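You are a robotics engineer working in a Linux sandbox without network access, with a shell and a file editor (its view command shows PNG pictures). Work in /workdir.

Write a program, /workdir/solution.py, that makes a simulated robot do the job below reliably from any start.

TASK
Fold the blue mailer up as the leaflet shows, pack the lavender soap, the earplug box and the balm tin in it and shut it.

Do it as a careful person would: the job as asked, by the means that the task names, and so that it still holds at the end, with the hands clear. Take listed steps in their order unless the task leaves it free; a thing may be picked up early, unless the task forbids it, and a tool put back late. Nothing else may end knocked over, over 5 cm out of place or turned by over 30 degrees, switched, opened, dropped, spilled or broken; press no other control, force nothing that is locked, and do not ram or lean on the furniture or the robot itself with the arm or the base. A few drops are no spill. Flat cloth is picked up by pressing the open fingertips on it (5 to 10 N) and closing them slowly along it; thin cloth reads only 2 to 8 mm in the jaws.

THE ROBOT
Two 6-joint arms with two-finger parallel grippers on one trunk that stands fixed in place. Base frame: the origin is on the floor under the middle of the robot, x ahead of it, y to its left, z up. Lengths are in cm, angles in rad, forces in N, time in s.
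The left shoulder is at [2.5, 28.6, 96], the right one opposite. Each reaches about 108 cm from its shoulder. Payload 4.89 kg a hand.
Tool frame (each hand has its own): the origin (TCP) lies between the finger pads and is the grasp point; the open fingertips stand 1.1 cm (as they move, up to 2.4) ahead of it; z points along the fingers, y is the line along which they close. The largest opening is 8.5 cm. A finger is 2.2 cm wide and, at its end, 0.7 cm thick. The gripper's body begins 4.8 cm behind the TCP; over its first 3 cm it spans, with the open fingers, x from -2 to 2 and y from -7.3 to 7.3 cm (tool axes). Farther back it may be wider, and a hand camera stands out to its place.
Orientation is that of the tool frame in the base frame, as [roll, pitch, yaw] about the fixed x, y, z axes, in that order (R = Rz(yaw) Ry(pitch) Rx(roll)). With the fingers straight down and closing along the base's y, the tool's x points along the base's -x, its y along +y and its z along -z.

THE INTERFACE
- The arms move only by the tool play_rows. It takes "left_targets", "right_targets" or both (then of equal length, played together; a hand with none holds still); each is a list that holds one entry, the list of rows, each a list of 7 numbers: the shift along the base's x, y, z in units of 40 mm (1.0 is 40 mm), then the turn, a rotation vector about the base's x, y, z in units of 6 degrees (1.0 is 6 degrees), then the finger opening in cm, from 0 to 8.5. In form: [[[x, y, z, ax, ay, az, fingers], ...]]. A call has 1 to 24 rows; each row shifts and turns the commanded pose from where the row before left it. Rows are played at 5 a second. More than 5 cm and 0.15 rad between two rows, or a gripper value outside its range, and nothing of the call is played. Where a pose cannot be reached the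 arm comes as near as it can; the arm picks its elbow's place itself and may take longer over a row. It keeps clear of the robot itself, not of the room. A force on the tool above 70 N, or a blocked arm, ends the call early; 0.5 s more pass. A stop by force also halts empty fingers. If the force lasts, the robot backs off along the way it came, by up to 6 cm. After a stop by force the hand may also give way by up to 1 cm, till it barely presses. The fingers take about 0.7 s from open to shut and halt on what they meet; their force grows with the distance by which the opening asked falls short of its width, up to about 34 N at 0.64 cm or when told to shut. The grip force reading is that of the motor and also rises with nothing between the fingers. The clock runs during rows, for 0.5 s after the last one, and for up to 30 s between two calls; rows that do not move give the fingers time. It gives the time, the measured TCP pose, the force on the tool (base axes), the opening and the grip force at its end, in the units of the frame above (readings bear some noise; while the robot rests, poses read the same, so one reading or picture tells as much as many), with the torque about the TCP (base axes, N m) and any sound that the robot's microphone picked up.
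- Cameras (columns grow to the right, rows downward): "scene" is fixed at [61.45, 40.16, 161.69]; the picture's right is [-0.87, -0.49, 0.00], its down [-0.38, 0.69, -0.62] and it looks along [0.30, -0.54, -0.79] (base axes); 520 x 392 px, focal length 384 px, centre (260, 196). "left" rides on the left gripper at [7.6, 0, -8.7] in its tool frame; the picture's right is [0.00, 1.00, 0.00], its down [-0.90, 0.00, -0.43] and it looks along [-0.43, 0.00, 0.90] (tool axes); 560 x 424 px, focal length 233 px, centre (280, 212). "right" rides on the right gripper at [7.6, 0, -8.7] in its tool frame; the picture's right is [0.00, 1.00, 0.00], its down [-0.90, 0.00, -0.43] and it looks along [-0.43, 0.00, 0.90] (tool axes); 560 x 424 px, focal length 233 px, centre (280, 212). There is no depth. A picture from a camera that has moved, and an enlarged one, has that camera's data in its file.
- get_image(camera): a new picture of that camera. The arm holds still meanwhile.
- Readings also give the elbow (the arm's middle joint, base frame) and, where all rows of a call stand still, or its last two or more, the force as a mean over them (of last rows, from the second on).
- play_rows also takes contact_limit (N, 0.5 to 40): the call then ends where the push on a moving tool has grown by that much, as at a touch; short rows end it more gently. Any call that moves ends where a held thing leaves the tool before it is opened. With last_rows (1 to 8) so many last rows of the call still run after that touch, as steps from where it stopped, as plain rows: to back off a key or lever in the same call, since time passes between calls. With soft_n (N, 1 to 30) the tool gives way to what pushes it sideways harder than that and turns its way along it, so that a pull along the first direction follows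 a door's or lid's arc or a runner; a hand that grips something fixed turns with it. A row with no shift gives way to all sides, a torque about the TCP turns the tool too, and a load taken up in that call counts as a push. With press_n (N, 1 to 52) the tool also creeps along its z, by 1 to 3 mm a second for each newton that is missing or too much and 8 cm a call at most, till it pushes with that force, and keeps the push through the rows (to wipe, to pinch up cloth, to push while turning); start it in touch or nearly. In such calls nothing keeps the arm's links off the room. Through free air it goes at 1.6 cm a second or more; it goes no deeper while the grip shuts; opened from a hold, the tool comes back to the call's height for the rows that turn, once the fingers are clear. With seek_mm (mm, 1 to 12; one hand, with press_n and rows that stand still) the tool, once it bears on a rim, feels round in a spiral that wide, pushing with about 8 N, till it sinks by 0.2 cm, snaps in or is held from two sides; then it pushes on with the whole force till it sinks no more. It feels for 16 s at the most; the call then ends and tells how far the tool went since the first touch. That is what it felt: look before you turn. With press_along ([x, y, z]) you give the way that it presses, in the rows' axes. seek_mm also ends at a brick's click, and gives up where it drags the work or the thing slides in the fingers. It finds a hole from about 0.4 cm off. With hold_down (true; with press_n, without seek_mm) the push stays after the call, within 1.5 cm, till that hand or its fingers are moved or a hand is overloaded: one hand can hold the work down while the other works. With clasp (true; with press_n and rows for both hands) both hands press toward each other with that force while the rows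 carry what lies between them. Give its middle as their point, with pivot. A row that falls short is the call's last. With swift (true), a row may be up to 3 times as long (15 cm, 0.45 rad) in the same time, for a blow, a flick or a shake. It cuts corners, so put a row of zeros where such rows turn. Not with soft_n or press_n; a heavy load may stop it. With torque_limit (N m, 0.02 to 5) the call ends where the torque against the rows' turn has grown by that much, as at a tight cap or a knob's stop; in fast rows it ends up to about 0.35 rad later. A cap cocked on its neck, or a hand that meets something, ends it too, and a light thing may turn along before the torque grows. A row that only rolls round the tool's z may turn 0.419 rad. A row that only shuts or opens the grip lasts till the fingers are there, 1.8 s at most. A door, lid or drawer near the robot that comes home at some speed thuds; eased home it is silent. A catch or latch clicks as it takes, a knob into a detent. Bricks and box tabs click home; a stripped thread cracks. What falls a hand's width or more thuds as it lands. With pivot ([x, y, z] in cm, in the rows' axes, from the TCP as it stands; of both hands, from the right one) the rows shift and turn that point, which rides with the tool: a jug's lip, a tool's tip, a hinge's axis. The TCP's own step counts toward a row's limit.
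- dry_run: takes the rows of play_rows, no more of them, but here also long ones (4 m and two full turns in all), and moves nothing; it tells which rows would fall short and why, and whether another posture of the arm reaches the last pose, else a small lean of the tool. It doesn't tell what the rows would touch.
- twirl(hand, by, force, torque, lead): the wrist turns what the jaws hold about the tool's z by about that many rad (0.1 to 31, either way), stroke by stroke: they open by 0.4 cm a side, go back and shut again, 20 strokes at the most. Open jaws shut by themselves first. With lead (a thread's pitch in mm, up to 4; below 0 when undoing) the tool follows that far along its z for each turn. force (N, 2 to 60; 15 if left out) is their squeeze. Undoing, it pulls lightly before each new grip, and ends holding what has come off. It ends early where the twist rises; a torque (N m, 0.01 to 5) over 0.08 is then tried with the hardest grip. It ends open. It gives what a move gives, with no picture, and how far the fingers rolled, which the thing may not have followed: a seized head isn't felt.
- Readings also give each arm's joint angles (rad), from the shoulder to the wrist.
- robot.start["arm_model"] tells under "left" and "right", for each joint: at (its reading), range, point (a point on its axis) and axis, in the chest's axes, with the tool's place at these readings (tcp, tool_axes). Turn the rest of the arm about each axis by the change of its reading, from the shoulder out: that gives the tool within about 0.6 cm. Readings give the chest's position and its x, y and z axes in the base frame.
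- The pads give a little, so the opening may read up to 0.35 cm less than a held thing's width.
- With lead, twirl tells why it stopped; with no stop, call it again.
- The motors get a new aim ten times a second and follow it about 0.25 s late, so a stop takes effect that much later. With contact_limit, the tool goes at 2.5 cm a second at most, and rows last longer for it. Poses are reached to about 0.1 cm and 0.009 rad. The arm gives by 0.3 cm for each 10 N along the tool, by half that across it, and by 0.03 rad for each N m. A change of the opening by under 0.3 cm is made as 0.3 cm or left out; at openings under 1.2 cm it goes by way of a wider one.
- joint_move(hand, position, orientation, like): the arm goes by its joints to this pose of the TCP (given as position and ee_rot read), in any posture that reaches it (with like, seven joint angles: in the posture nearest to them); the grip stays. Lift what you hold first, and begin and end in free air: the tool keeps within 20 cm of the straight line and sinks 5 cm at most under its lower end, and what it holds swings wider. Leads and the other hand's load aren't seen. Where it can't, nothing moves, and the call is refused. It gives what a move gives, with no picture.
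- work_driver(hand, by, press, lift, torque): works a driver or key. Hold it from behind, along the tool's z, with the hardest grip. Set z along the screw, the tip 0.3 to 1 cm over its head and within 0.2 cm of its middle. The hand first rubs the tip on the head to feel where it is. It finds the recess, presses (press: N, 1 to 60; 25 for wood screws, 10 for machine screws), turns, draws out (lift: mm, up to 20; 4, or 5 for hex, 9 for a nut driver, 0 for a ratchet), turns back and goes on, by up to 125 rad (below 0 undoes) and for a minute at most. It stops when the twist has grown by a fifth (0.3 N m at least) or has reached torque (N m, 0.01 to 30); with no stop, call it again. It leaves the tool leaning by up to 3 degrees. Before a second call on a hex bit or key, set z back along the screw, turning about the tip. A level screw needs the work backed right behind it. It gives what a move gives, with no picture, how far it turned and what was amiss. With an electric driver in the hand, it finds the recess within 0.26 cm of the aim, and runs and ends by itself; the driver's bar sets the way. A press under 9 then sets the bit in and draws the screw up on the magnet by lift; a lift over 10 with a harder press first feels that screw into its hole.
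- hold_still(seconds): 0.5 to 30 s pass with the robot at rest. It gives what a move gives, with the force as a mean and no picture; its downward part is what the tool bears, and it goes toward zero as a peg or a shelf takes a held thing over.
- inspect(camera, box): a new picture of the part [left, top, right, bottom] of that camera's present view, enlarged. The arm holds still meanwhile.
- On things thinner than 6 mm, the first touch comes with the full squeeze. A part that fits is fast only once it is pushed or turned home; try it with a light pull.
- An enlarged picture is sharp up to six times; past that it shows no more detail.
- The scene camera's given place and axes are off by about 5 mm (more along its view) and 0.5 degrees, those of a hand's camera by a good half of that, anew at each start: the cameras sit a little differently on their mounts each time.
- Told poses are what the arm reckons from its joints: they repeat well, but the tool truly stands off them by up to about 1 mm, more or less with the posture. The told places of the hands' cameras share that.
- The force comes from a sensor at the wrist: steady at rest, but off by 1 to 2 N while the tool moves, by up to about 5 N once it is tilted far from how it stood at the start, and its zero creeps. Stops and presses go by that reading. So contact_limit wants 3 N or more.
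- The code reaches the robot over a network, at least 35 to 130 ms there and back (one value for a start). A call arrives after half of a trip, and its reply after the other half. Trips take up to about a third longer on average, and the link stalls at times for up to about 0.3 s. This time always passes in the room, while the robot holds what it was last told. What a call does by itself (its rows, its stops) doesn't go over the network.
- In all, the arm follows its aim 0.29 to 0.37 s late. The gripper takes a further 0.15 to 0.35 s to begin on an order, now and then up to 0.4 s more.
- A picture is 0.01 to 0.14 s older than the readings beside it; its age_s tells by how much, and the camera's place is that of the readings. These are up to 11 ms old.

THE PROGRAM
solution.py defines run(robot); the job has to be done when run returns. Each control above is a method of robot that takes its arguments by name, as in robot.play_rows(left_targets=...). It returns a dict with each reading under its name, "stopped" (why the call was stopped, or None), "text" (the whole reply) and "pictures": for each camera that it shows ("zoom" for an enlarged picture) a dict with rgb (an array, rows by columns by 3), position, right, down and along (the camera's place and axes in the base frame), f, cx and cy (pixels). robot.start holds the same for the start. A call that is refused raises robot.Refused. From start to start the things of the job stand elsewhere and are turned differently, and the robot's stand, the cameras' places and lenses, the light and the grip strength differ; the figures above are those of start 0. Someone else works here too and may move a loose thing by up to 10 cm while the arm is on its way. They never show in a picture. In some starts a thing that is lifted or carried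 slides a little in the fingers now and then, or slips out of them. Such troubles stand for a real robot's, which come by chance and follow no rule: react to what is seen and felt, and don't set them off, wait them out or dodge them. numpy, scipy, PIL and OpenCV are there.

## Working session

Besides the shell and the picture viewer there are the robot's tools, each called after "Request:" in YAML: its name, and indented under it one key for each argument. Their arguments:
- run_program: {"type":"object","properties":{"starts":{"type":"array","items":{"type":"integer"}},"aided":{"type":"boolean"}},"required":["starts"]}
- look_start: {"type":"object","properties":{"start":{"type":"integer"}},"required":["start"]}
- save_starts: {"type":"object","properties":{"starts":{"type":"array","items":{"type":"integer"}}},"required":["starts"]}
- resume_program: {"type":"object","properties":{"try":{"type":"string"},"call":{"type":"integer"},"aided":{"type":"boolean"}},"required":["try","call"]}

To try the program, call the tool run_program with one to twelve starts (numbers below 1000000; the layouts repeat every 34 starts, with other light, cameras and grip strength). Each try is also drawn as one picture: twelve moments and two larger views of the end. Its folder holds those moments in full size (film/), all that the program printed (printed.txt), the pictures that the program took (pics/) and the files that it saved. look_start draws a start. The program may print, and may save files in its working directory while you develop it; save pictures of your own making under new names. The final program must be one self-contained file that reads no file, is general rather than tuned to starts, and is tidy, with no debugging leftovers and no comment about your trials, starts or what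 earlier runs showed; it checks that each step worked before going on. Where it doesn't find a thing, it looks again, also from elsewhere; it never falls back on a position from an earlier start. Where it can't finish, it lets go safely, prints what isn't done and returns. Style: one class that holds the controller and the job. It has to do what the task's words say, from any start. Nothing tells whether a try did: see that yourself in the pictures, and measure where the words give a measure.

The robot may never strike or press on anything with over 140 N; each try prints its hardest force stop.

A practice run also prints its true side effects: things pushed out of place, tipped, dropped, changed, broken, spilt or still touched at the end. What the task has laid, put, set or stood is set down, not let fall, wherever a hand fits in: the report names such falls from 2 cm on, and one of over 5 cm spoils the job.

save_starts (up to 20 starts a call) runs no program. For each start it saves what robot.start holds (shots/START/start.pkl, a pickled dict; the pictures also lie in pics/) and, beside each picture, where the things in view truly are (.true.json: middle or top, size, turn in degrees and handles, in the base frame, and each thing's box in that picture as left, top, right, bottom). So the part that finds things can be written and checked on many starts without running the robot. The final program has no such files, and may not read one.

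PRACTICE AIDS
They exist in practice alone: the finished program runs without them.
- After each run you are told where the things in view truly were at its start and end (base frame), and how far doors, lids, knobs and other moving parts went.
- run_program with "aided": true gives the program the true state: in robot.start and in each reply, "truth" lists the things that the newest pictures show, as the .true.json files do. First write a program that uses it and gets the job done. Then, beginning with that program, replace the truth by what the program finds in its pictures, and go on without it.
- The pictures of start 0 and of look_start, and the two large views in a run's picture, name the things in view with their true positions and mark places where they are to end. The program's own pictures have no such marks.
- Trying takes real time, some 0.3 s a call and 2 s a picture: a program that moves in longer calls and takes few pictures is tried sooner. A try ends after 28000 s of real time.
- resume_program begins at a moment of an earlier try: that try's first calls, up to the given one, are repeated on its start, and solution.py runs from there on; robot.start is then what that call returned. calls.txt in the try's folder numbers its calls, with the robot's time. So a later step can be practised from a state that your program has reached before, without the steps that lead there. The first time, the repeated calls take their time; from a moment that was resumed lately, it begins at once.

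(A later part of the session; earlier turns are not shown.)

```bash
cd /workdir; grep -v "^   share\| look \|in tray None" runs/062_start232/log.txt | sed 's/Sighting(place=array//; s/extent=array//; s/np.float64//; s/; the commanded.*//' | cut -c1-175 | head -70
```

```text
#6 t=360 lavender soap seen [74.32 30.2  72.44] |  | d -0.0 -0.1 0 | L -0 -0 0 w7.25 R 0 0 1 w0.00
#8 t=361 lavender soap seen [74.35 30.28 72.37] |  | d -0.0 -0.1 0 | L -1 0 0 w7.25 R 0 1 1 w0.00
   #10 stopped in row 9 (left hand): touch
#10 t=365 ground 1.08 |  | d -0.0 -0.1 0 | L 0 0 2 w7.25 R -0 1 1 w0.00
#12 t=367 gripped |  | d -0.0 -0.1 0 | L -0 -0 0 w4.80 R -0 0 1 w0.00
fell lavender soap u -1.2 v 2.0 z 0.3..2.1 yaw -179.0 tilt 180
== pack ('lavender soap',) #22
#29 t=394 in tray [85.41 30.36 71.93] |  | d -0.0 -0.0 0 | L -2 1 -1 w0.00 R -0 1 1 w0.00
   shape lavender soap dn g0.3 sc0.381 sh0.90 uv -1.1 1.8 y0 ; dn g0.0 sc0.365 sh0.90 uv -1.1 1.7 y181 ; side g0.0 sc0.226 sh0.89 uv -1.3 2.0 y181
#47 t=409 label None shape ([63.65, -2.12,  0.42]), ([7. , 4.8, 1.8]), top=(2.099999999999999)) |  | d -0.0 -0.1 0 | L -2 0 -0 w0.00 R 0 1 1 w0.00
   #50 stopped in row 11 (right hand): touch
#50 t=428 stroke depth -1.8 |  | d 0.1 -0.1 0 | L -1 0 -0 w0.00 R -1 -0 1 w0.00
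#51 t=429 bearing |  | d 0.1 -0.1 0 | L -1 0 -0 w0.00 R -4 -2 9 w0.00
#52 t=431 stroked |  | d 1.4 0.0 -1 | L -1 0 -0 w0.00 R -5 1 9 w0.00
after lavender soap u -1.2 v 2.1 z 0.3..2.1 yaw -179.0 tilt 180
#61 t=444 in tray [85.37 30.31 72.33] |  | d 0.0 -0.1 -0 | L -2 0 -0 w0.00 R 0 1 1 w0.00
   shape lavender soap dn g0.3 sc0.369 sh0.89 uv -1.1 1.8 y1 ; dn g0.0 sc0.351 sh0.88 uv -1.0 1.7 y1 ; side g0.0 sc0.219 sh0.86 uv -1.1 2.0 y152
#79 t=459 label None shape ([65.  , -2.  ,  0.98]), ([7. , 4.8, 1.8]), top=(2.099999999999999)) |  | d 0.1 -0.1 -0 | L -1 1 -0 w0.00 R 0 0 1 w0.00
   #82 stopped in row 11 (right hand): touch
#82 t=478 stroke depth -1.8 |  | d 0.1 -0.1 -0 | L -1 1 -0 w0.00 R -1 0 1 w0.00
#83 t=479 bearing |  | d 0.2 0.1 -0 | L -1 1 -0 w0.00 R -4 -3 9 w0.00
#84 t=480 stroked |  | d 1.4 0.2 -0 | L -1 1 -0 w0.00 R -6 0 9 w0.00
after lavender soap u -1.2 v 2.1 z 0.3..2.1 yaw -180.0 tilt 180
#93 t=494 in tray [85.28 30.34 72.12] |  | d -0.0 -0.1 0 | L -2 0 -0 w0.00 R -0 1 1 w0.00
#93 t=494 in tray [ 82.92 -39.42 -24.66] |  | d -0.0 -0.1 0 | L -2 0 -0 w0.00 R -0 1 1 w0.00
   shape lavender soap dn g0.3 sc0.362 sh0.87 uv -1.0 1.8 y2 ; dn g0.0 sc0.344 sh0.87 uv -0.8 1.8 y-1 ; side g0.0 sc0.217 sh0.86 uv -0.9 2.0 y149
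#111 t=508 label None shape ([66.4, -1.7,  1.6]), ([7. , 4.8, 1.8]), top=(2.099999999999999)) |  | d 0.0 -0.1 0 | L -1 0 -0 w0.00 R 0 0 1 w0.00
   #114 stopped in row 11 (right hand): touch
#114 t=527 stroke depth -1.8 |  | d 0.0 -0.1 0 | L -2 0 0 w0.00 R -0 -0 1 w0.00
#115 t=528 bearing |  | d 0.2 0.0 0 | L -1 0 -0 w0.00 R -4 -2 8 w0.00
#116 t=529 stroked |  | d 1.3 0.1 -1 | L -2 0 -0 w0.00 R -6 0 9 w0.00
after lavender soap u -1.2 v 2.1 z 0.3..2.1 yaw 179.0 tilt 180
#125 t=542 in tray [85.09 30.26 72.61] |  | d -0.0 -0.1 0 | L -1 0 -1 w0.00 R 0 0 1 w0.00
#125 t=542 in tray [ 82.74 -39.38 -85.1 ] |  | d -0.0 -0.1 0 | L -1 0 -1 w0.00 R 0 0 1 w0.00
   shape lavender soap dn g0.3 sc0.363 sh0.88 uv -1.0 1.8 y179 ; dn g0.0 sc0.343 sh0.87 uv -0.8 1.7 y359 ; side g0.0 sc0.214 sh0.83 uv -1.1 2.2 y153
#143 t=557 label None shape ([ 67.78,  -1.55, 179.12]), ([7. , 4.8, 1.8]), top=(2.099999999999999)) |  | d 0.0 -0.1 0 | L -1 0 -1 w0.00 R 0 0 1 w0.00
#146 t=568 earplug box seen [82.7  27.46 72.09] |  | d 0.0 -0.1 0 | L -0 0 0 w6.05 R 0 -0 1 w0.00
#148 t=569 earplug box seen [82.71 27.53 71.71] |  | d 0.0 -0.1 0 | L -0 -0 0 w6.05 R 0 0 1 w0.00
   #150 stopped in row 9 (left hand): touch
#150 t=573 ground 1.09 |  | d 0.0 -0.1 0 | L 0 -0 1 w6.05 R 0 0 1 w0.00
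#152 t=576 gripped |  | d 0.0 -0.1 0 | L 0 -0 0 w3.53 R -0 0 1 w0.00
fell lavender soap u -1.2 v 2.1 z 0.3..2.1 yaw 179.0 tilt 180
fell earplug box u -0.4 v 6.6 z 0.3..3.9 yaw 178.0 tilt 90
== pack ('earplug box',) #162
#164 t=599 confirm 42/42 |  | d 0.0 -0.0 0 | L -0 0 0 w3.00 R 0 -0 1 w0.00
#168 t=609 confirm 21/22 |  | d 0.1 -0.0 0 | L -1 -1 5 w0.96 R -1 -1 -1 w3.00
#176 t=626 held |  | d 0.1 0.6 0 | L 0 -4 38 w4.01 R -2 -0 16 w3.05
   #178 stopped in row 3 (left hand): the held thing left the tool
   #179 stopped in row 3 (left hand): the force on the tool passed its limit at 84 N (the readings are from after the stop)
#179 t=630 TROUBLE a move ended early: stopped in row 3 (left hand): the force on the tool passed its limit at 84 N (the readings are from after the stop)
   #181 stopped in row 4 (right hand): the held thing left the tool
   #183 stopped in row 6 (right hand): the force on the tool passed its limit at 81 N (the readings are from after the stop)
#208 t=661 TROUBLE the mailer isn't seen as it should be |  | d -1.8 10.8 79 | L -2 0 -1 w0.00 R -0 0 1 w0.00
#230 t=678 TROUBLE the mailer isn't seen as it should be |  | d -1.8 10.8 79 | L -2 0 -1 w0.00 R 0 0 1 w0.00
#252 t=695 TROUBLE the mailer isn't seen as it should be |  | d -1.8 10.8 79 | L -1 0 -1 w0.00 R -0 -0 1 w0.00
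FAILED lavender soap u 1.2 v -5.1 z 0.3..7.3 yaw -101.0 tilt 91
FAILED earplug box u 1.5 v -0.1 z 0.3..5.9 yaw -101.0 tilt 91
FAILED balm tin u -38.8 v -25.4 z 0.9..2.6 yaw -40.0 tilt 0
```

View /workdir/runs/062_start232/film.png

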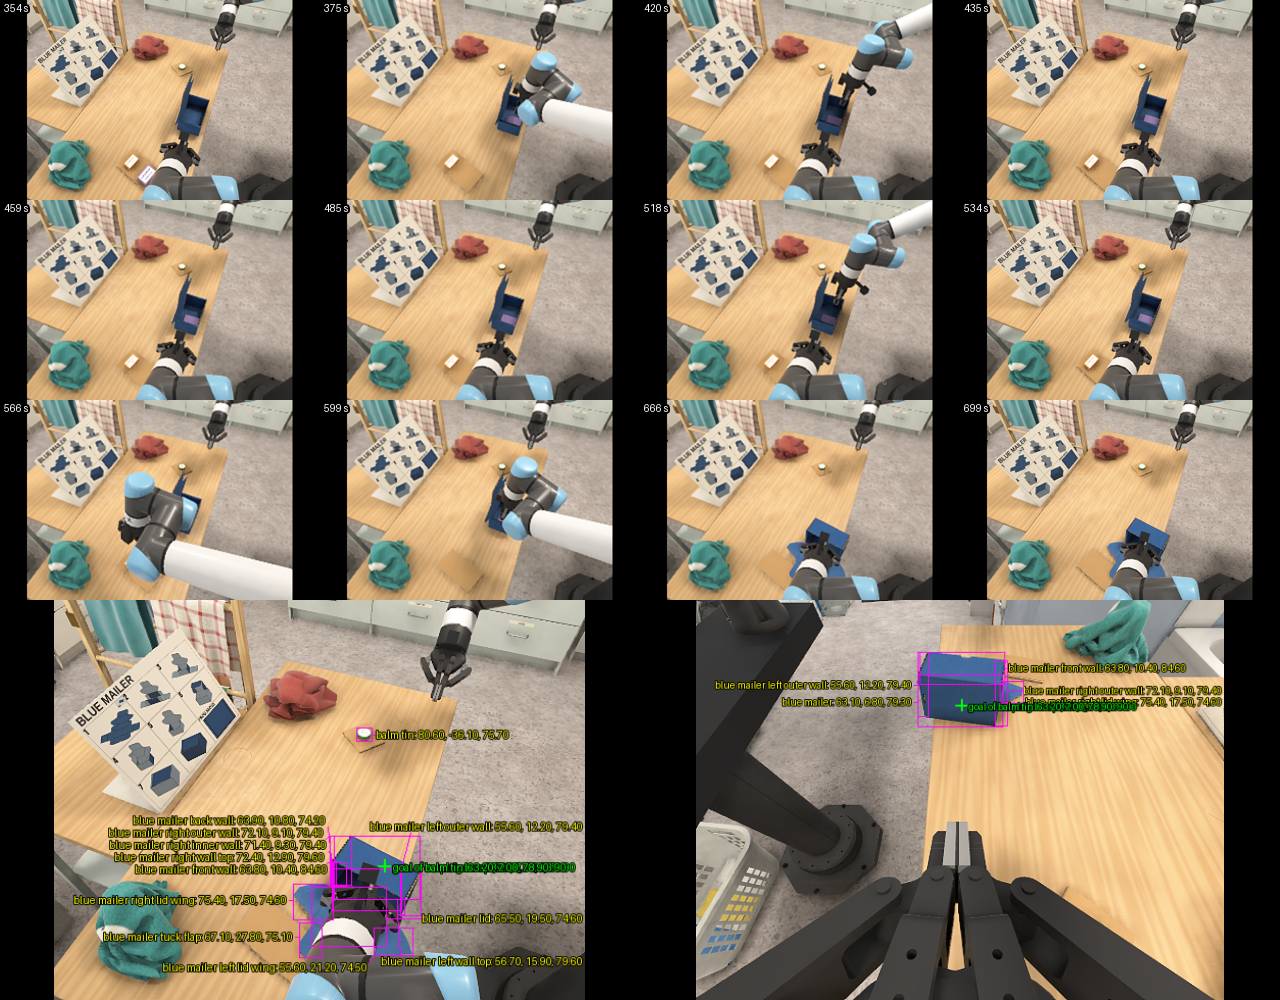

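```bash
cd /workdir && wc -l dev/src/* && cat dev/src/d_job.py
```

```text
  308 dev/src/a_head.py
  193 dev/src/b_control.py
  281 dev/src/c_sight.py
  806 dev/src/d_job.py
 1588 total
    # ----- Bringing the blank to the table's edge -----

    def survey(self):
        """Finds the blank, the table's edge and the goods, and learns how the hands' cameras sit."""
        self.place = vec(78, -10, 0)
        self.search([self.picture(camera) for camera in ("scene", *SIDE)], 44, 180)
        square = (*self.place[:2], 0)
        slanting = {hand: self.tips((-3, k * 14, 25), (-8, k * 20), -k * 90, place=square) for hand, k in SIDE.items()}
        pictures = self.pictures_from(slanting) + self.pictures_from(self.over_table(33))
        pictures += self.pictures_from({hand: self.lookout(hand) for hand in SIDE})
        self.search(pictures, 12, 24)
        if self.fit(pictures, calibrate=True) < 0.7:
            raise RuntimeError("the blank isn't seen")
        pictures = [self.mounted(picture, self.mounts) for picture in pictures]
        self.find_edge(pictures[-2:])
        for name in GOODS:
            seen = self.find_label(name, pictures)
            if seen is None:
                seen = self.find_good(name, self.table_pictures(), self.place, 55)
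            if seen is None:
                raise RuntimeError(f"the {name} isn't seen")
            self.goods[name] = seen

    def free_way(self, inset, outline, room, margin, rightmost):
        """Gives a way to a place that far in from the table's edge, as well between the arms as the goods allow.

        It runs straight or goes sideways first. The outline keeps off the goods' mats all along it, and
        the room for the hands ends a margin off the goods."""
        def laid(points, place):
            return place[:2] + np.array(points) @ turned(place[2] * UP)[:2, :2].T

        def cost(way):
            place = way[-1]
            swept = np.vstack([laid(outline, stop) for stop in (*way, place + 0.1 * (place - self.place))])
            total = abs(place[1] + 4) + 0.5 * abs(place[1] - self.place[1]) + max(0, -24 - place[1])
            for name, good in self.goods.items():
                if GOODS[name]["round"]:
                    mat = np.linalg.norm(swept - good[:2], axis=1).min() - 0.67 * MAT
                else:
                    mat = box_gap(swept, good, (MAT, MAT))
                crowding = max(0, margin - box_gap(laid(room, place), good, GOODS[name]["size"]))
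                total += 8 * max(0, 1 - mat) + 30 * crowding / margin ** 0.7
            return total

        ways = (self.place + (vec(self.edge + inset, y, 0) - self.place) * span(0, 1, 10)[:, None] ** lag
                for lag in ((1, 1, 1), (2, 0.5, 2)) for y in np.arange(rightmost, 4.1))
        return min(ways, key=cost)

    def slide_to_edge(self):
        """Drags the blank under two fingertips till its front overhangs the table's edge."""
        def fingers(height, place):
            unturn = turned(-place[2] * UP)
            return {hand: self.tips((2, 12 * k, height), face=UP, rotation=unturn @ orient((-10, 20 * k)), place=place)
                    for hand, k in SIDE.items()}

        if abs(self.place[0] - self.edge - FOLDING_INSET) + abs(self.place[2]) / 4 < 0.8:
            return
        room = [*itertools.product((5, 8, 11), range(-24, 25, 2)), *itertools.product((24, 28), range(-15, 0, 2))]
        way = self.free_way(FOLDING_INSET, RIMS[:, 1:3], room, margin=1, rightmost=-34)
        goal = way[-1]
        for _ in range(6):
            if np.all(np.abs(goal - self.place) < (0.3, 1.5, 1.2)):
                return
            stops = self.place + 1.17 * (way - self.place)  # the fingertips creep over the card
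            self.move_to(fingers(8, self.place))
            self.confirm(SIDE)
            self.move_to(fingers(1.2, self.place))
            depths = self.bear_down(fingers(-0.3, self.place), 10)
            drag = {hand: [lowered(fingers(-0.3, stop)[hand], depths[hand]) for stop in stops] for hand in SIDE}
            self.move(drag, 2.5)
            self.move_to(fingers(6, stops[-1]))
            self.place = goal
            self.look()
            way = span(self.place, goal, 10)
        raise RuntimeError("the blank doesn't follow the fingers")

    # ----- Folding the tray -----

    def raise_back_wall(self):
        """The left hand tips the blank over the edge, so that the right one gets under the lid and lifts it."""
        def holder(height):
            return self.tips((0.3, 0, height), (-54, 0), opening=OPEN, face=UP)

        def tipper(height):
            swing = np.clip(-1.6 * (self.place[1] + 16), 0, 28)  # keeps the wrist off the other arm
            rotation = turned(-swing * UP) @ orient((-54, 0))
            return self.tips((-9.7 - 3 * sind(swing), 0, height), opening=OPEN, face=UP, rotation=rotation)

        def slider(v, height):
            return self.tips((26, v, height), (0, -52), -90, face=UP)

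        def lifter(angle, aside=0):
            def between(*values):
                return np.interp(angle, [60, 100, 118, 128], values)

            face, radius, v = vec(sind(angle), 0, -cosd(angle)), between(20, 20, 11, 6.3), between(4.8, 4.2, 2, 1)
            point = vec(5.15 + radius * cosd(angle), -v - aside, 0.15 + radius * sind(angle)) + 0.15 * face
            lean = between(0, 8, 20, 20), -between(52, 45, 15, 10)
            return self.tips(point, lean, -90, face=face, rim=(vec(0, -1, 0), 6.8 - v))

        start = self.angles["back wall"] - 12
        if start < 5:
            self.slide_to_edge()
            self.move({"left": [tipper(8)], "right": [slider(-11, 8)]})
            self.confirm(SIDE)
            self.move({"left": [tipper(1.2)], "right": [slider(-10, 0.4)]})
            self.move({"left": [tipper(-1.1)]}, 0.6)
            self.move({"right": [slider(-5.6, 0.4)]}, 1.5)
            self.move({"left": [tipper(1.5), holder(1.5)]}, 2)
            start = 12
        else:
            self.move({"left": [tipper(10), holder(1.5)], "right": [lifter(start, 12), lifter(start)]})
        self.bear_down({"left": holder(-0.9)}, 18)
        self.move({"right": [lifter(angle) for angle in np.r_[span(start, 100, 12), span(100, 141, 14)]]}, 2.5)
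        self.note("back wall over")
        self.wait(5)
        self.move({"right": [lifter(angle) for angle in (128, 118, 109, 100, 90, 80, 70, 60)] + [lifter(58, 12)]}, 4)
        self.move({"left": [holder(4), tipper(10)]})
        self.angles["back wall"] = 77
        self.look(loose=["back wall", "lid"])
        self.expect("back wall", 62)

    def base_holder(self, height, u=0.0, lean=8):
        """Gives the pose in which the right hand holds the base and its side down with open fingers."""
        return self.tips((u, -8, height), (-lean, 0), opening=OPEN, face=UP)

    def raise_front_wall(self):
        """The left hand hooks under the overhanging front wall while the right one holds the base down."""
        def hook(angle):
            radius = np.interp(angle, [0, 55, 135], [7.1, 5.8, 6.3])
            out, face = vec(-cosd(angle), 0, sind(angle)), vec(-sind(angle), 0, -cosd(angle))
            lean = np.interp(angle, [0, 90, 135], [-38, -45, -25]), 20
            return self.tips(vec(-5.15, 3, 0.15) + radius * out + 0.15 * face, lean, face=face, rim=(out, 7.7 - radius))

        self.slide_to_edge()
        self.move({"right": [self.base_holder(14, -1, 0), self.base_holder(8, -1, 0)],
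                   "left": [self.tips((-14, 10, 14), (-25, 20))]})
        self.confirm(SIDE)
        self.move({"right": [self.base_holder(1.5, 1.7, 0)]})
        self.move({"left": [self.tips((-14.8, 3, height), (-36, 20)) for height in (3, -3.2)]})
        self.bear_down({"right": self.base_holder(-0.9, 1.7, 0)}, 20)
        self.move({"left": [hook(angle) for angle in np.r_[-12, span(-12, 132, 18), span(132, 141, 4)]]}, 1.5)
        self.note("front wall over")
        self.wait(5)
        self.move({"left": [hook(angle) for angle in span(141, 60, 6)] + [self.tips((-14, 10, 14), (-25, 20))]}, 3)
        self.move({"right": [self.base_holder(1.5, 1.7, 0), self.base_holder(14, -1, 0)]})
        self.angles["front wall"] = 78
        self.look(loose=["front wall"])
        self.expect("front wall", 62)

    def fold_ears(self, hand):
        """Sweeps the front and the back ear on the hand's side right round, so that they stay across."""
        k = SIDE[hand]

        def beside(u, v, height):
            return self.tips((u, k * v, height), (0, k * 54))

        def pusher(angle):
            out, inward = vec(0, k, 0), vec(-end * sind(wall), 0, 0)
            face = sind(angle) * out - cosd(angle) * inward
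            crease = vec(end * (5.15 + 1.3 * cosd(wall)), k * 8.05, 1.4)
            point = crease + 3.4 * (cosd(angle) * out + sind(angle) * inward) + 0.15 * face
            swing = np.interp(angle, [80, 150], [0, 12])
            return self.tips(point, 54 * vec(-end * sind(swing), k * cosd(swing)), k * end * swing, face=face)

        for name, end in ENDS.items():
            wall, ear = self.angles[name], f"{hand} {name.split()[0]} ear"
            if self.angles[ear] > 80:
                continue
            self.move({hand: [beside(end * 9.5, 17, 9), beside(end * 9.5, 12.5, 2), pusher(-20)]})
            self.move({hand: [pusher(angle) for angle in span(-20, 172, 16)]}, 1)
            self.note("ear over")
            self.wait(4)
            self.move({hand: [pusher(angle) for angle in span(172, 90, 5)] + [beside(0, 12, 2), beside(0, 18, 8)]}, 2)
            self.angles[ear] = 100

    def nudge_walls_in(self, hand):
        """Leaves the front and the back wall as steep as their creases will hold them."""
        k = SIDE[hand]

        def front(angle):
            point = (-5.3 - 6.3 * cosd(angle), k * 3, 6.3 * sind(angle))
            return self.tips(point, (-35, k * 25), face=(-sind(angle), 0, -cosd(angle)))

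        def back(angle):
            point = (5.3 + 21.5 * cosd(angle), k * 4.5, 21.5 * sind(angle))
            return self.tips(point, (-8, k * 48), face=(sind(angle), 0, -cosd(angle)))

        def beside(u, v, height, lean=(-8, 48)):
            return self.tips((u, k * v, height), (lean[0], k * lean[1]))

        self.move({hand: [beside(-11, 16, 12, (-20, 30)), front(50)]})
        self.move({hand: [front(angle) for angle in (62, 70, 78)]}, 1)
        self.move({hand: [front(60), beside(-8, 16, 14, (-20, 30)), beside(2, 18, 22), beside(17, 14, 21), back(58)]})
        self.move({hand: [back(angle) for angle in (70, 85, 96)]}, 2)
        self.move({hand: [back(72), beside(13, 16, 22), beside(-2, 20, 20, (-10, 30))]})

    def ear_holder(self, height, opening=0.0, v=8.05):
        """Gives the pose in which the left hand has the tips of both left ears between its fingers."""
        return self.tips((self.ear_gap, v, height), (-8, 0), opening=opening)

    def pinch_ears(self):
        """Pinches the left ears and draws them down, which pulls the front and back walls upright."""
        self.move({"left": [self.ear_holder(13, 4, 7.8)]}, 3)
        self.push("left", [self.ear_holder(1.4, 4, 7.8)], 0.5)
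        self.note("round ears")
        self.move({"left": [self.ear_holder(1.4, opening) for opening in (2.5, 1.5)]})
        if not 0.15 < self.grip("left", 0) < 0.8:
            raise RuntimeError("the left ears aren't across")
        self.move({"left": [self.ear_holder(-0.5)]}, 0.3)
        self.note("drawn down")
        self.angles.update({"front wall": 88, "back wall": 88, "left front ear": 91, "left back ear": 91})

    def check_upright(self):
        """Makes sure that the pinch has both ears; the next one aims more toward an ear that it has missed."""
        self.look(["right"], list(ENDS))
        for wall, least in (("front wall", 84.5), ("back wall", 81.5)):
            if self.angles[wall] < least:
                self.ear_gap += 0.2 * ENDS[wall]
                raise RuntimeError(f"the {wall} isn't drawn upright")
        self.angles.update(dict.fromkeys(ENDS, 88))

    def hold_ears(self):
        if self.width("left") < 0.15:
            self.pinch_ears()
            self.check_upright()

    def fold_left_ears(self):
        self.slide_to_edge()
        self.move({"right": [self.base_holder(14), self.base_holder(9)]})
        self.confirm(["right"])
        self.move({"right": [self.base_holder(1.5)]})
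        self.bear_down({"right": self.base_holder(-0.9)}, 20)
        self.fold_ears("left")
        self.nudge_walls_in("left")
        self.pinch_ears()
        self.move({"right": [self.base_holder(3), self.base_holder(14)]})
        self.check_upright()

    def fold_right_ears(self):
        self.hold_ears()
        self.fold_ears("right")
        self.look(["right"], ["right front ear", "right back ear"])
        self.expect("right front ear", 70)
        self.expect("right back ear", 70)
        self.angles.update({"right front ear": 99, "right back ear": 99})

    def overhangs(self, hand):
        """Tells whether there is room for a finger between the table's edge and the front corner of a side."""
        return -2.8 < self.tips((-4.5, SIDE[hand] * 14.5, 0))[0][0] - self.edge < -0.5

    def is_flat(self, hand):
        return self.angles[f"{hand} outer wall"] < 25

    def raise_side(self, hand):
        """Hooks under the overhanging corner of a side and creases it, so that it stays half way up."""
        k = SIDE[hand]

        def hook(angle):
            face = vec(0, k * sind(angle), -cosd(angle))
            point = vec(-4.5, k * (8.3 + 6.3 * cosd(angle)), 0.15 + 6.3 * sind(angle)) + 0.15 * face
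            lean = np.interp(angle, [30, 90], [-40, -30]), k * np.interp(angle, [0, 90], [20, 35])
            return self.tips(point, lean, face=face, rim=(vec(-1, 0, 0), 0.8))

        if not self.overhangs(hand):
            raise RuntimeError(f"the {hand} side doesn't overhang the table's edge")
        way_in = [self.tips((-8, k * 18, 14), (-25, k * 20)), self.tips((-7.5, k * 16, 6), (-30, k * 20))]
        self.move({hand: [*way_in, self.tips((-7.3, k * 14.5, -3), (-38, k * 20))]})
        self.move({hand: [hook(angle) for angle in np.r_[-6, span(-6, 15, 4), span(15, 90, 10)]]}, 1.5)
        self.note("side up")
        self.move({hand: [hook(angle) for angle in span(90, 32, 6)] + way_in[::-1]}, 3)
        self.angles[f"{hand} outer wall"] = 50
        self.look([hand], [f"{hand} outer wall"])
        self.expect(f"{hand} outer wall", 32)

    def stand_side_up(self, hand):
        """Pushes a creased side upright from outside and opens the jaws over it."""
        k = SIDE[hand]

        def pusher(angle):
            out, face = vec(0, k * cosd(angle), sind(angle)), vec(0, k * sind(angle), -cosd(angle))
            lean = -5, k * np.interp(angle, [30, 88], [58, 22])
            return self.tips(vec(-1, k * 8.3, 0.15) + 12.6 * out + 0.15 * face, lean, face=face, rim=(out, 3.65))

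        way_in = [self.tips((-1, k * 26, 15), (-5, k * 55)), self.tips((-1, k * 25, 6), (-5, k * 58))]
< truncated lines 292-521 >
... "right" if v > 0 else "left"
        start = vec(np.clip(u, -2, 2), np.clip(v - SIDE[hand], -6.7, 6.7), seen.top - 2)
        way = vec(0, 4 * SIDE[hand], -0.3) if seen.extent[2] > 3 or abs(v) > 3 else vec(0.5 - u, 0, 0)
        lean = -8, -np.clip(3.5 * start[1], -23, 23)
        self.stroke(hand, [self.tips(point, lean) for point in ((u - 1.5, 0.6 * v, 15), start, start + way)])

    def tip_over(self, name, seen):
        """Pushes one of the goods that has come to stand on edge over, or first takes the tray out of the way."""
        x, y, yaw = seen.place
        thin = turned(yaw * UP)[:, np.argmin(seen.extent)]
        hand = "left" if y > self.place[1] else "right"
        for way, lean in itertools.product(sorted((thin, -thin), key=lambda way: -way[0]), (10, 25, 40)):
            path = [self.tips(along * way + height * UP, (-10, SIDE[hand] * lean), place=(x, y, 0))
                    for along, height in ((-3.2, 14), (-3.2, seen.top - 0.6), (2, seen.top - 0.6))]
            fallen = seen.place + (1 + seen.top) * way
            if fallen[0] > self.edge and not self.is_over_tray(fallen) and self.passes_mailer(hand, path):
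                self.stroke(hand, path)
                return
        self.goods[name] = seen.place
        self.carry_tray()
        del self.goods[name]

    def track_down(self, name, pictures):
        """Looks all over the table for one of the goods that has fallen; the pictures show the tray from above."""
        others = [self.label_in_tray(other, pictures[0], [self.stack - GOODS[other]["size"][2]])
                  for other in GOODS if other != name]
        table = self.table_pictures()
        shape = self.find_shape(name, pictures + table, {0, self.stack, WALL_HEIGHT}, self.place, 30,
                                [seen.place for seen in others if seen])
        label = self.find_label(name, table)
        self.note(f"label {label} shape {shape}")
        if label is not None and not self.is_over_tray(label):
            if not (shape and shape.top > 3 and np.linalg.norm((label - shape.place)[:2]) < 10):
                return Sighting(label, vec(*GOODS[name]["size"]), GOODS[name]["size"][2])
        if shape is None:
            raise RuntimeError(f"the {name} isn't seen")
        return shape

    def see_to(self, name, hand):
        """Looks where one of the goods has got to, and sees to it that it is stowed or lies flat on the table."""
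        for strokes in range(5):
            pictures = self.tray_pictures(hand)
            self.look()
            seen = self.label_in_tray(name, pictures[0], (self.stack, CARD))
            if not (seen and self.is_stowed(seen)):
                seen = self.track_down(name, pictures)
            if self.is_stowed(seen) or (strokes > 2 and self.is_over_tray(seen.place) and seen.top < 7.4):
                return
            if self.is_over_tray(seen.place):
                self.draw_to_middle(seen)
            elif seen.top > 3:
                self.tip_over(name, seen)
            else:
                self.goods[name] = seen.place
                return
        raise RuntimeError(f"the {name} can't be set right")

    def pack(self, name):
        """Lays one of the goods in the middle of the tray, on those before it: the hand fits in nowhere else."""
        self.set_tray_right()
        if name not in self.goods:
            self.see_to(name, "left")
        if name in self.goods:
            self.lay_in(name, self.pick(name))
        self.stack += GOODS[name]["size"][2]

    def lay_in(self, name, grasp):
        """Carries one of the goods, as low as may be, to the tray and sets it down in it by feel."""
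        hand, laden = grasp["hand"], partial(self.laden, grasp)

        def carry(path):
            if self.holds_good(hand):
                self.move({hand: path}, 3)
            if not self.holds_good(hand):
                raise RuntimeError(f"the {name} has slipped out")

        way = self.way_to_tray(name, grasp)
        del self.goods[name]
        carry(way)
        self.look([OTHER[hand]])
        carry([laden(11, -1.5, 15), laden(11, -0.3, 11), laden(11, -0.3), laden(10)])
        self.move({hand: [laden(self.stack + 1.8)]}, 0.5, touch=4)
        if not self.reading["stopped"]:
            self.move({hand: [laden(CARD - 0.6)]}, 0.25, touch=3)
        self.note("down")
        if self.pose(hand)[0][2] > laden(7.8 - GOODS[name]["size"][2])[0][2]:
            carry([laden(12), laden(12, -1, 19)])
            raise RuntimeError(f"the {name} doesn't go into the tray")
        self.grip(hand, grasp["width"] + 0.7)
        self.move({hand: [laden(9.5, spare=0.7), laden(14, -1, spare=0.7)]}, 3)
        self.see_to(name, hand)
        if name in self.goods:
            raise RuntimeError(f"the {name} isn't in the tray")

    # ----- Shutting -----

    def wall_holder(self, hand, back, opening):
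        return self.tips(vec(-1.8, SIDE[hand] * 8, 6) + back * vec(-sind(35), 0, cosd(35)), (-35, 0), opening=opening)

    def take_wall(self, hand):
        """Holds the tray by the top of a side wall, from the front, clear of the wings; frees the other hand."""
        if self.width(hand) > 0.5:
            return
        self.move({hand: [self.tips((-8, SIDE[hand] * 16, 16), (-30, 0), opening=3), self.wall_holder(hand, 6, 3)]})
        self.confirm([hand])
        self.move({hand: [self.wall_holder(hand, 0, 3)]}, 2)
        if not 0.6 < self.grip(hand, 0) < 1.4:
            raise RuntimeError(f"the {hand} wall isn't between the fingers")
        self.move({hand: [lowered(self.aim[hand], 0.25)]})
        self.leave_wall(OTHER[hand])

    def leave_wall(self, hand):
        if self.width(hand) > 0.5:
            self.grip(hand, 3)
            self.move({hand: [self.wall_holder(hand, 6, 3),
                              self.tips((-8, SIDE[hand] * 20, 16), (-20, SIDE[hand] * 20))]}, 3)

    def crease_flap(self):
        """The left hand turns the flap forward in its fingers and then pushes it farther down."""
        hinge = vec(5.15, 0, 17.85)

        def pinch(angle, opening, back=0):
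            along, left = vec(-sind(angle), 0, cosd(angle)), vec(0, 1, 0)
            z, x = -(cosd(60) * along + sind(60) * left), sind(60) * along - cosd(60) * left
            point = hinge + 4 * along + 4 * left - back * z
            return self.tips(point, opening=opening, rotation=np.column_stack([x, np.cross(z, x), z]))

        def pusher(angle):
            face, radius = vec(cosd(angle), 0, sind(angle)), np.interp(angle, [50, 135], [6, 5.3])
            point = hinge + radius * vec(-sind(angle), 0, cosd(angle)) + vec(0, 1.5, 0) + 0.15 * face
            return self.tips(point, (np.interp(angle, [60, 135], [0, -20]), 25), face=face)

        self.set_tray_right()
        self.take_wall("right")
        self.move({"left": [pinch(0, 4, 14), pinch(0, 4, 6), pinch(0, 4)]}, 3)
        if self.grip("left", 0) < 0.15:
            raise RuntimeError("the flap isn't between the fingers")
        self.move({"left": [pinch(angle, 0) for angle in span(0, 82, 12)]})
        self.note("flap turned")
        self.wait(2)
        self.move({"left": [pinch(angle, 0) for angle in span(82, 52, 4)]})
        self.grip("left", 3)
        over_flap = [self.tips((-1, 12, 27), (0, 35), 20), self.tips((1, 1.5, 26), (0, 25))]
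        self.move({"left": [pinch(52, 3, 7), *over_flap]}, 3)
        self.move({"left": [pusher(40)]}, 3)
        self.move({"left": [pusher(angle) for angle in span(40, 132, 14)]}, 1)
        self.note("flap over")
        self.wait(3)
        self.move({"left": [pusher(angle) for angle in span(132, 60, 5)] + [self.tips((-2, 16, 24), (0, 45))]}, 3)
        self.angles["flap"] = 72
        self.look(["left"], ["flap", "lid"])
        self.expect("flap", 55)

    def crease_wing(self, hand):
        k = SIDE[hand]

        def beside(u, v):
            return self.tips((u, k * v, 13), (0, k * 63))

        def pusher(angle):
            face = vec(cosd(angle), k * sind(angle), 0)
            point = vec(5.15, k * 7.3, 12.4) + 4.8 * vec(-sind(angle), k * cosd(angle), 0) + 0.15 * face
            swing = np.interp(angle, [80, 150], [0, 10])
            return self.tips(point, 63 * vec(-sind(swing), k * cosd(swing)), k * swing, face=face)

        self.take_wall(OTHER[hand])
        self.move({hand: [beside(0, 19), beside(8.5, 17), pusher(-15)]})
        self.move({hand: [pusher(angle) for angle in span(-15, 168, 18)]}, 1.5)
        self.note("wing over")
        self.wait(3)
        self.move({hand: [pusher(angle) for angle in span(168, 80, 6)] + [beside(-1, 16)]}, 2)
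        self.angles[f"{hand} wing"] = 90
        self.move({hand: [self.tips((-2, k * 18, 26), (0, k * 30))]})
        self.look([hand], [f"{hand} wing"], self.pictures_from({hand: self.tips((0, k * 6, 25), (0, k * 15))}))
        self.expect(f"{hand} wing", 72)

    def steadier(self, height, v=8.7):
        """Gives the pose in which the left hand's open fingertips stand on the left wall, outside the wing."""
        return self.tips((-0.3, v, height), (0, 18), -90, opening=6.3)

    def steady_tray(self):
        """Squares the tray with a nudge of the left fingertips, so as to hit its narrow wall, and holds it down."""
        self.move({"left": [self.steadier(14, 15)], "right": [self.tips((-2, -18, 26), (0, -20))]})
        self.confirm(["left"])
        self.move({"left": [self.steadier(5, 10.5)]}, 3)
        self.place = self.place - 0.4 * vec(-sind(self.place[2]), cosd(self.place[2]), 0)
        self.push("left", [self.steadier(5, 9.5)], 0.2)
        self.note("squared")
        self.move({"left": [self.steadier(5, 10.2), self.steadier(9.2, 10.2), self.steadier(9.2)]}, 1.5)
        self.bear_down({"left": self.steadier(6.9)}, 20)

    def on_lid(self, lid, radius=7.5, off=0, lean=8, flap=0):
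        """Gives the pose of a right fingertip on the lid at that angle or, given its angle too, on the flap."""
        def along(angle):
            return vec(-sind(angle), 0, cosd(angle))

        outside = along(lid + flap - 90)
        point = vec(5.15, 1.5, 7.9) + 9.95 * bool(flap) * along(lid) + radius * along(lid + flap)
        return self.tips(point + (0.15 + off) * outside, (lean, -12), face=outside)

    def is_tucked(self):
        return self.angles["lid"] > 52 and self.angles["lid"] + self.angles["flap"] > 152

    def tuck_flap(self):
        """The right hand creases the lid and steers the flap in behind the front wall."""
        def on_flap(lid, flap, radius=4.5, off=0):
            return self.on_lid(lid, radius, off, -15, flap)

        on_lid, hold = self.on_lid, self.press("left")
        self.move({"right": [on_lid(0, 16, 1.5), on_lid(0, 7.5, 1.5)]})
        self.push("right", [on_lid(lid) for lid in span(0, 79, 14)])
        self.note("lid over")
        self.wait(3)
        self.move({"right": [on_lid(lid) for lid in span(79, 45, 5)]
                   + [on_lid(45, 9, 4), on_flap(50, 68, off=5), on_flap(50, 68, off=2)]}, 2)
        self.note("creased")
        self.angles["lid"] = 45
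        if self.press("left") < hold / 2:
            raise RuntimeError("the tray has slipped from under the left hand")
        steering = [(50, 68), (47, 80), (44, 92), (41, 105), (41, 118), (47, 118), (53, 118), (58, 118)]
        self.push("right", [on_flap(*angles) for angles in steering])
        self.note("steered")
        self.move({"right": [on_flap(58, 108), on_flap(56, 95), on_flap(56, 95, -2, 2), on_lid(56, 8, 3)]}, 1.5)
        self.angles.update({"lid": 59, "flap": 108})
        self.scan([self.picture("right")], "flap")
        self.note(f"tucked {self.angles['flap']}")
        if not self.is_tucked():
            raise RuntimeError("the flap isn't behind the front wall")

    def shut(self):
        """Tucks the flap in and presses the lid home, while the left hand steadies the tray."""
        self.leave_wall("left")
        self.look()
        self.steady_tray()
        if not self.is_tucked():
            self.tuck_flap()
        self.move({"right": [self.on_lid(56, 8, 3), self.on_lid(56, 8, 1)]}, 3)
        self.push("right", [self.on_lid(lid, 8, lean=4) for lid in span(56, 89, 8)])
        self.push("right", [self.on_lid(90, 8, off, 2) for off in (0, -0.15, -0.33)], limit=25)
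        self.note("pressed")
        self.wait(5)
        self.move({"right": [self.on_lid(90, 8, 6, 2)]}, 1)
        self.move({"left": [self.steadier(9.2), self.steadier(14, 15)], "right": [self.tips((-5, -20, 20), (0, -20))]})
        self.angles.update({"lid": 90, "flap": 90, "left wing": 90, "right wing": 90})
        self.wait(5)
        self.look(loose=["lid"], more=self.pictures_from({"right": self.tips((-2, -24, 8), (0, -63), -90)}))
        self.expect("lid", 84)

    # ----- The job -----

    def attempt(self, task, step, loose):
        """Runs a step and tells whether it worked; if not, clears the hands, looks how things stand and tries anew."""
        for _ in range(TRIES):
            try:
                step()
                return True
            except (RuntimeError, self.robot.Refused) as error:
                print(f"Couldn't {task}: {error}.")
                self.note(f"TROUBLE {error}")
            for recovery in (*(partial(self.withdraw, hand) for hand in sorted(SIDE, key=self.press)),
                             partial(self.look, loose=loose)):
                try:
                    recovery()
                except (RuntimeError, self.robot.Refused) as error:
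                    print(f"While clearing the hands: {error}.")
        return False

    def steps(self):
        """Gives the steps in their order, each with the panels that it may leave at any angle."""
        left, right = ([f"{hand} {name}" for name in SIDE_PANELS] for hand in SIDE)
        walls = list(ENDS)
        return [
            ("find the blank and the goods", self.survey, []),
            ("raise the back wall", self.raise_back_wall, ["back wall", "lid"]),
            ("raise the front wall", self.raise_front_wall, ["front wall"]),
            ("fold the left ears", self.fold_left_ears, walls + left[3:]),
            ("fold the right ears", self.fold_right_ears, walls + right[3:]),
            ("lock the right side", self.lock_right_side, walls + right[:3]),
            ("lock the left side", self.lock_left_side, left[:3]),
            *((f"pack the {name}", partial(self.pack, name), []) for name in GOODS),
            ("crease the flap", self.crease_flap, ["flap"]),
            *((f"crease the {hand} wing", partial(self.crease_wing, hand), [f"{hand} wing"]) for hand in SIDE),
            ("shut the lid", self.shut, ["lid", "flap"]),
        ]

    def run(self):
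        steps = self.steps()
        for index, step in enumerate(steps):
            if not self.attempt(*step):
                print(f"Not done: {', '.join(task for task, _, _ in steps[index:])}.")
                return
        print("The mailer is folded, packed and shut.")
```

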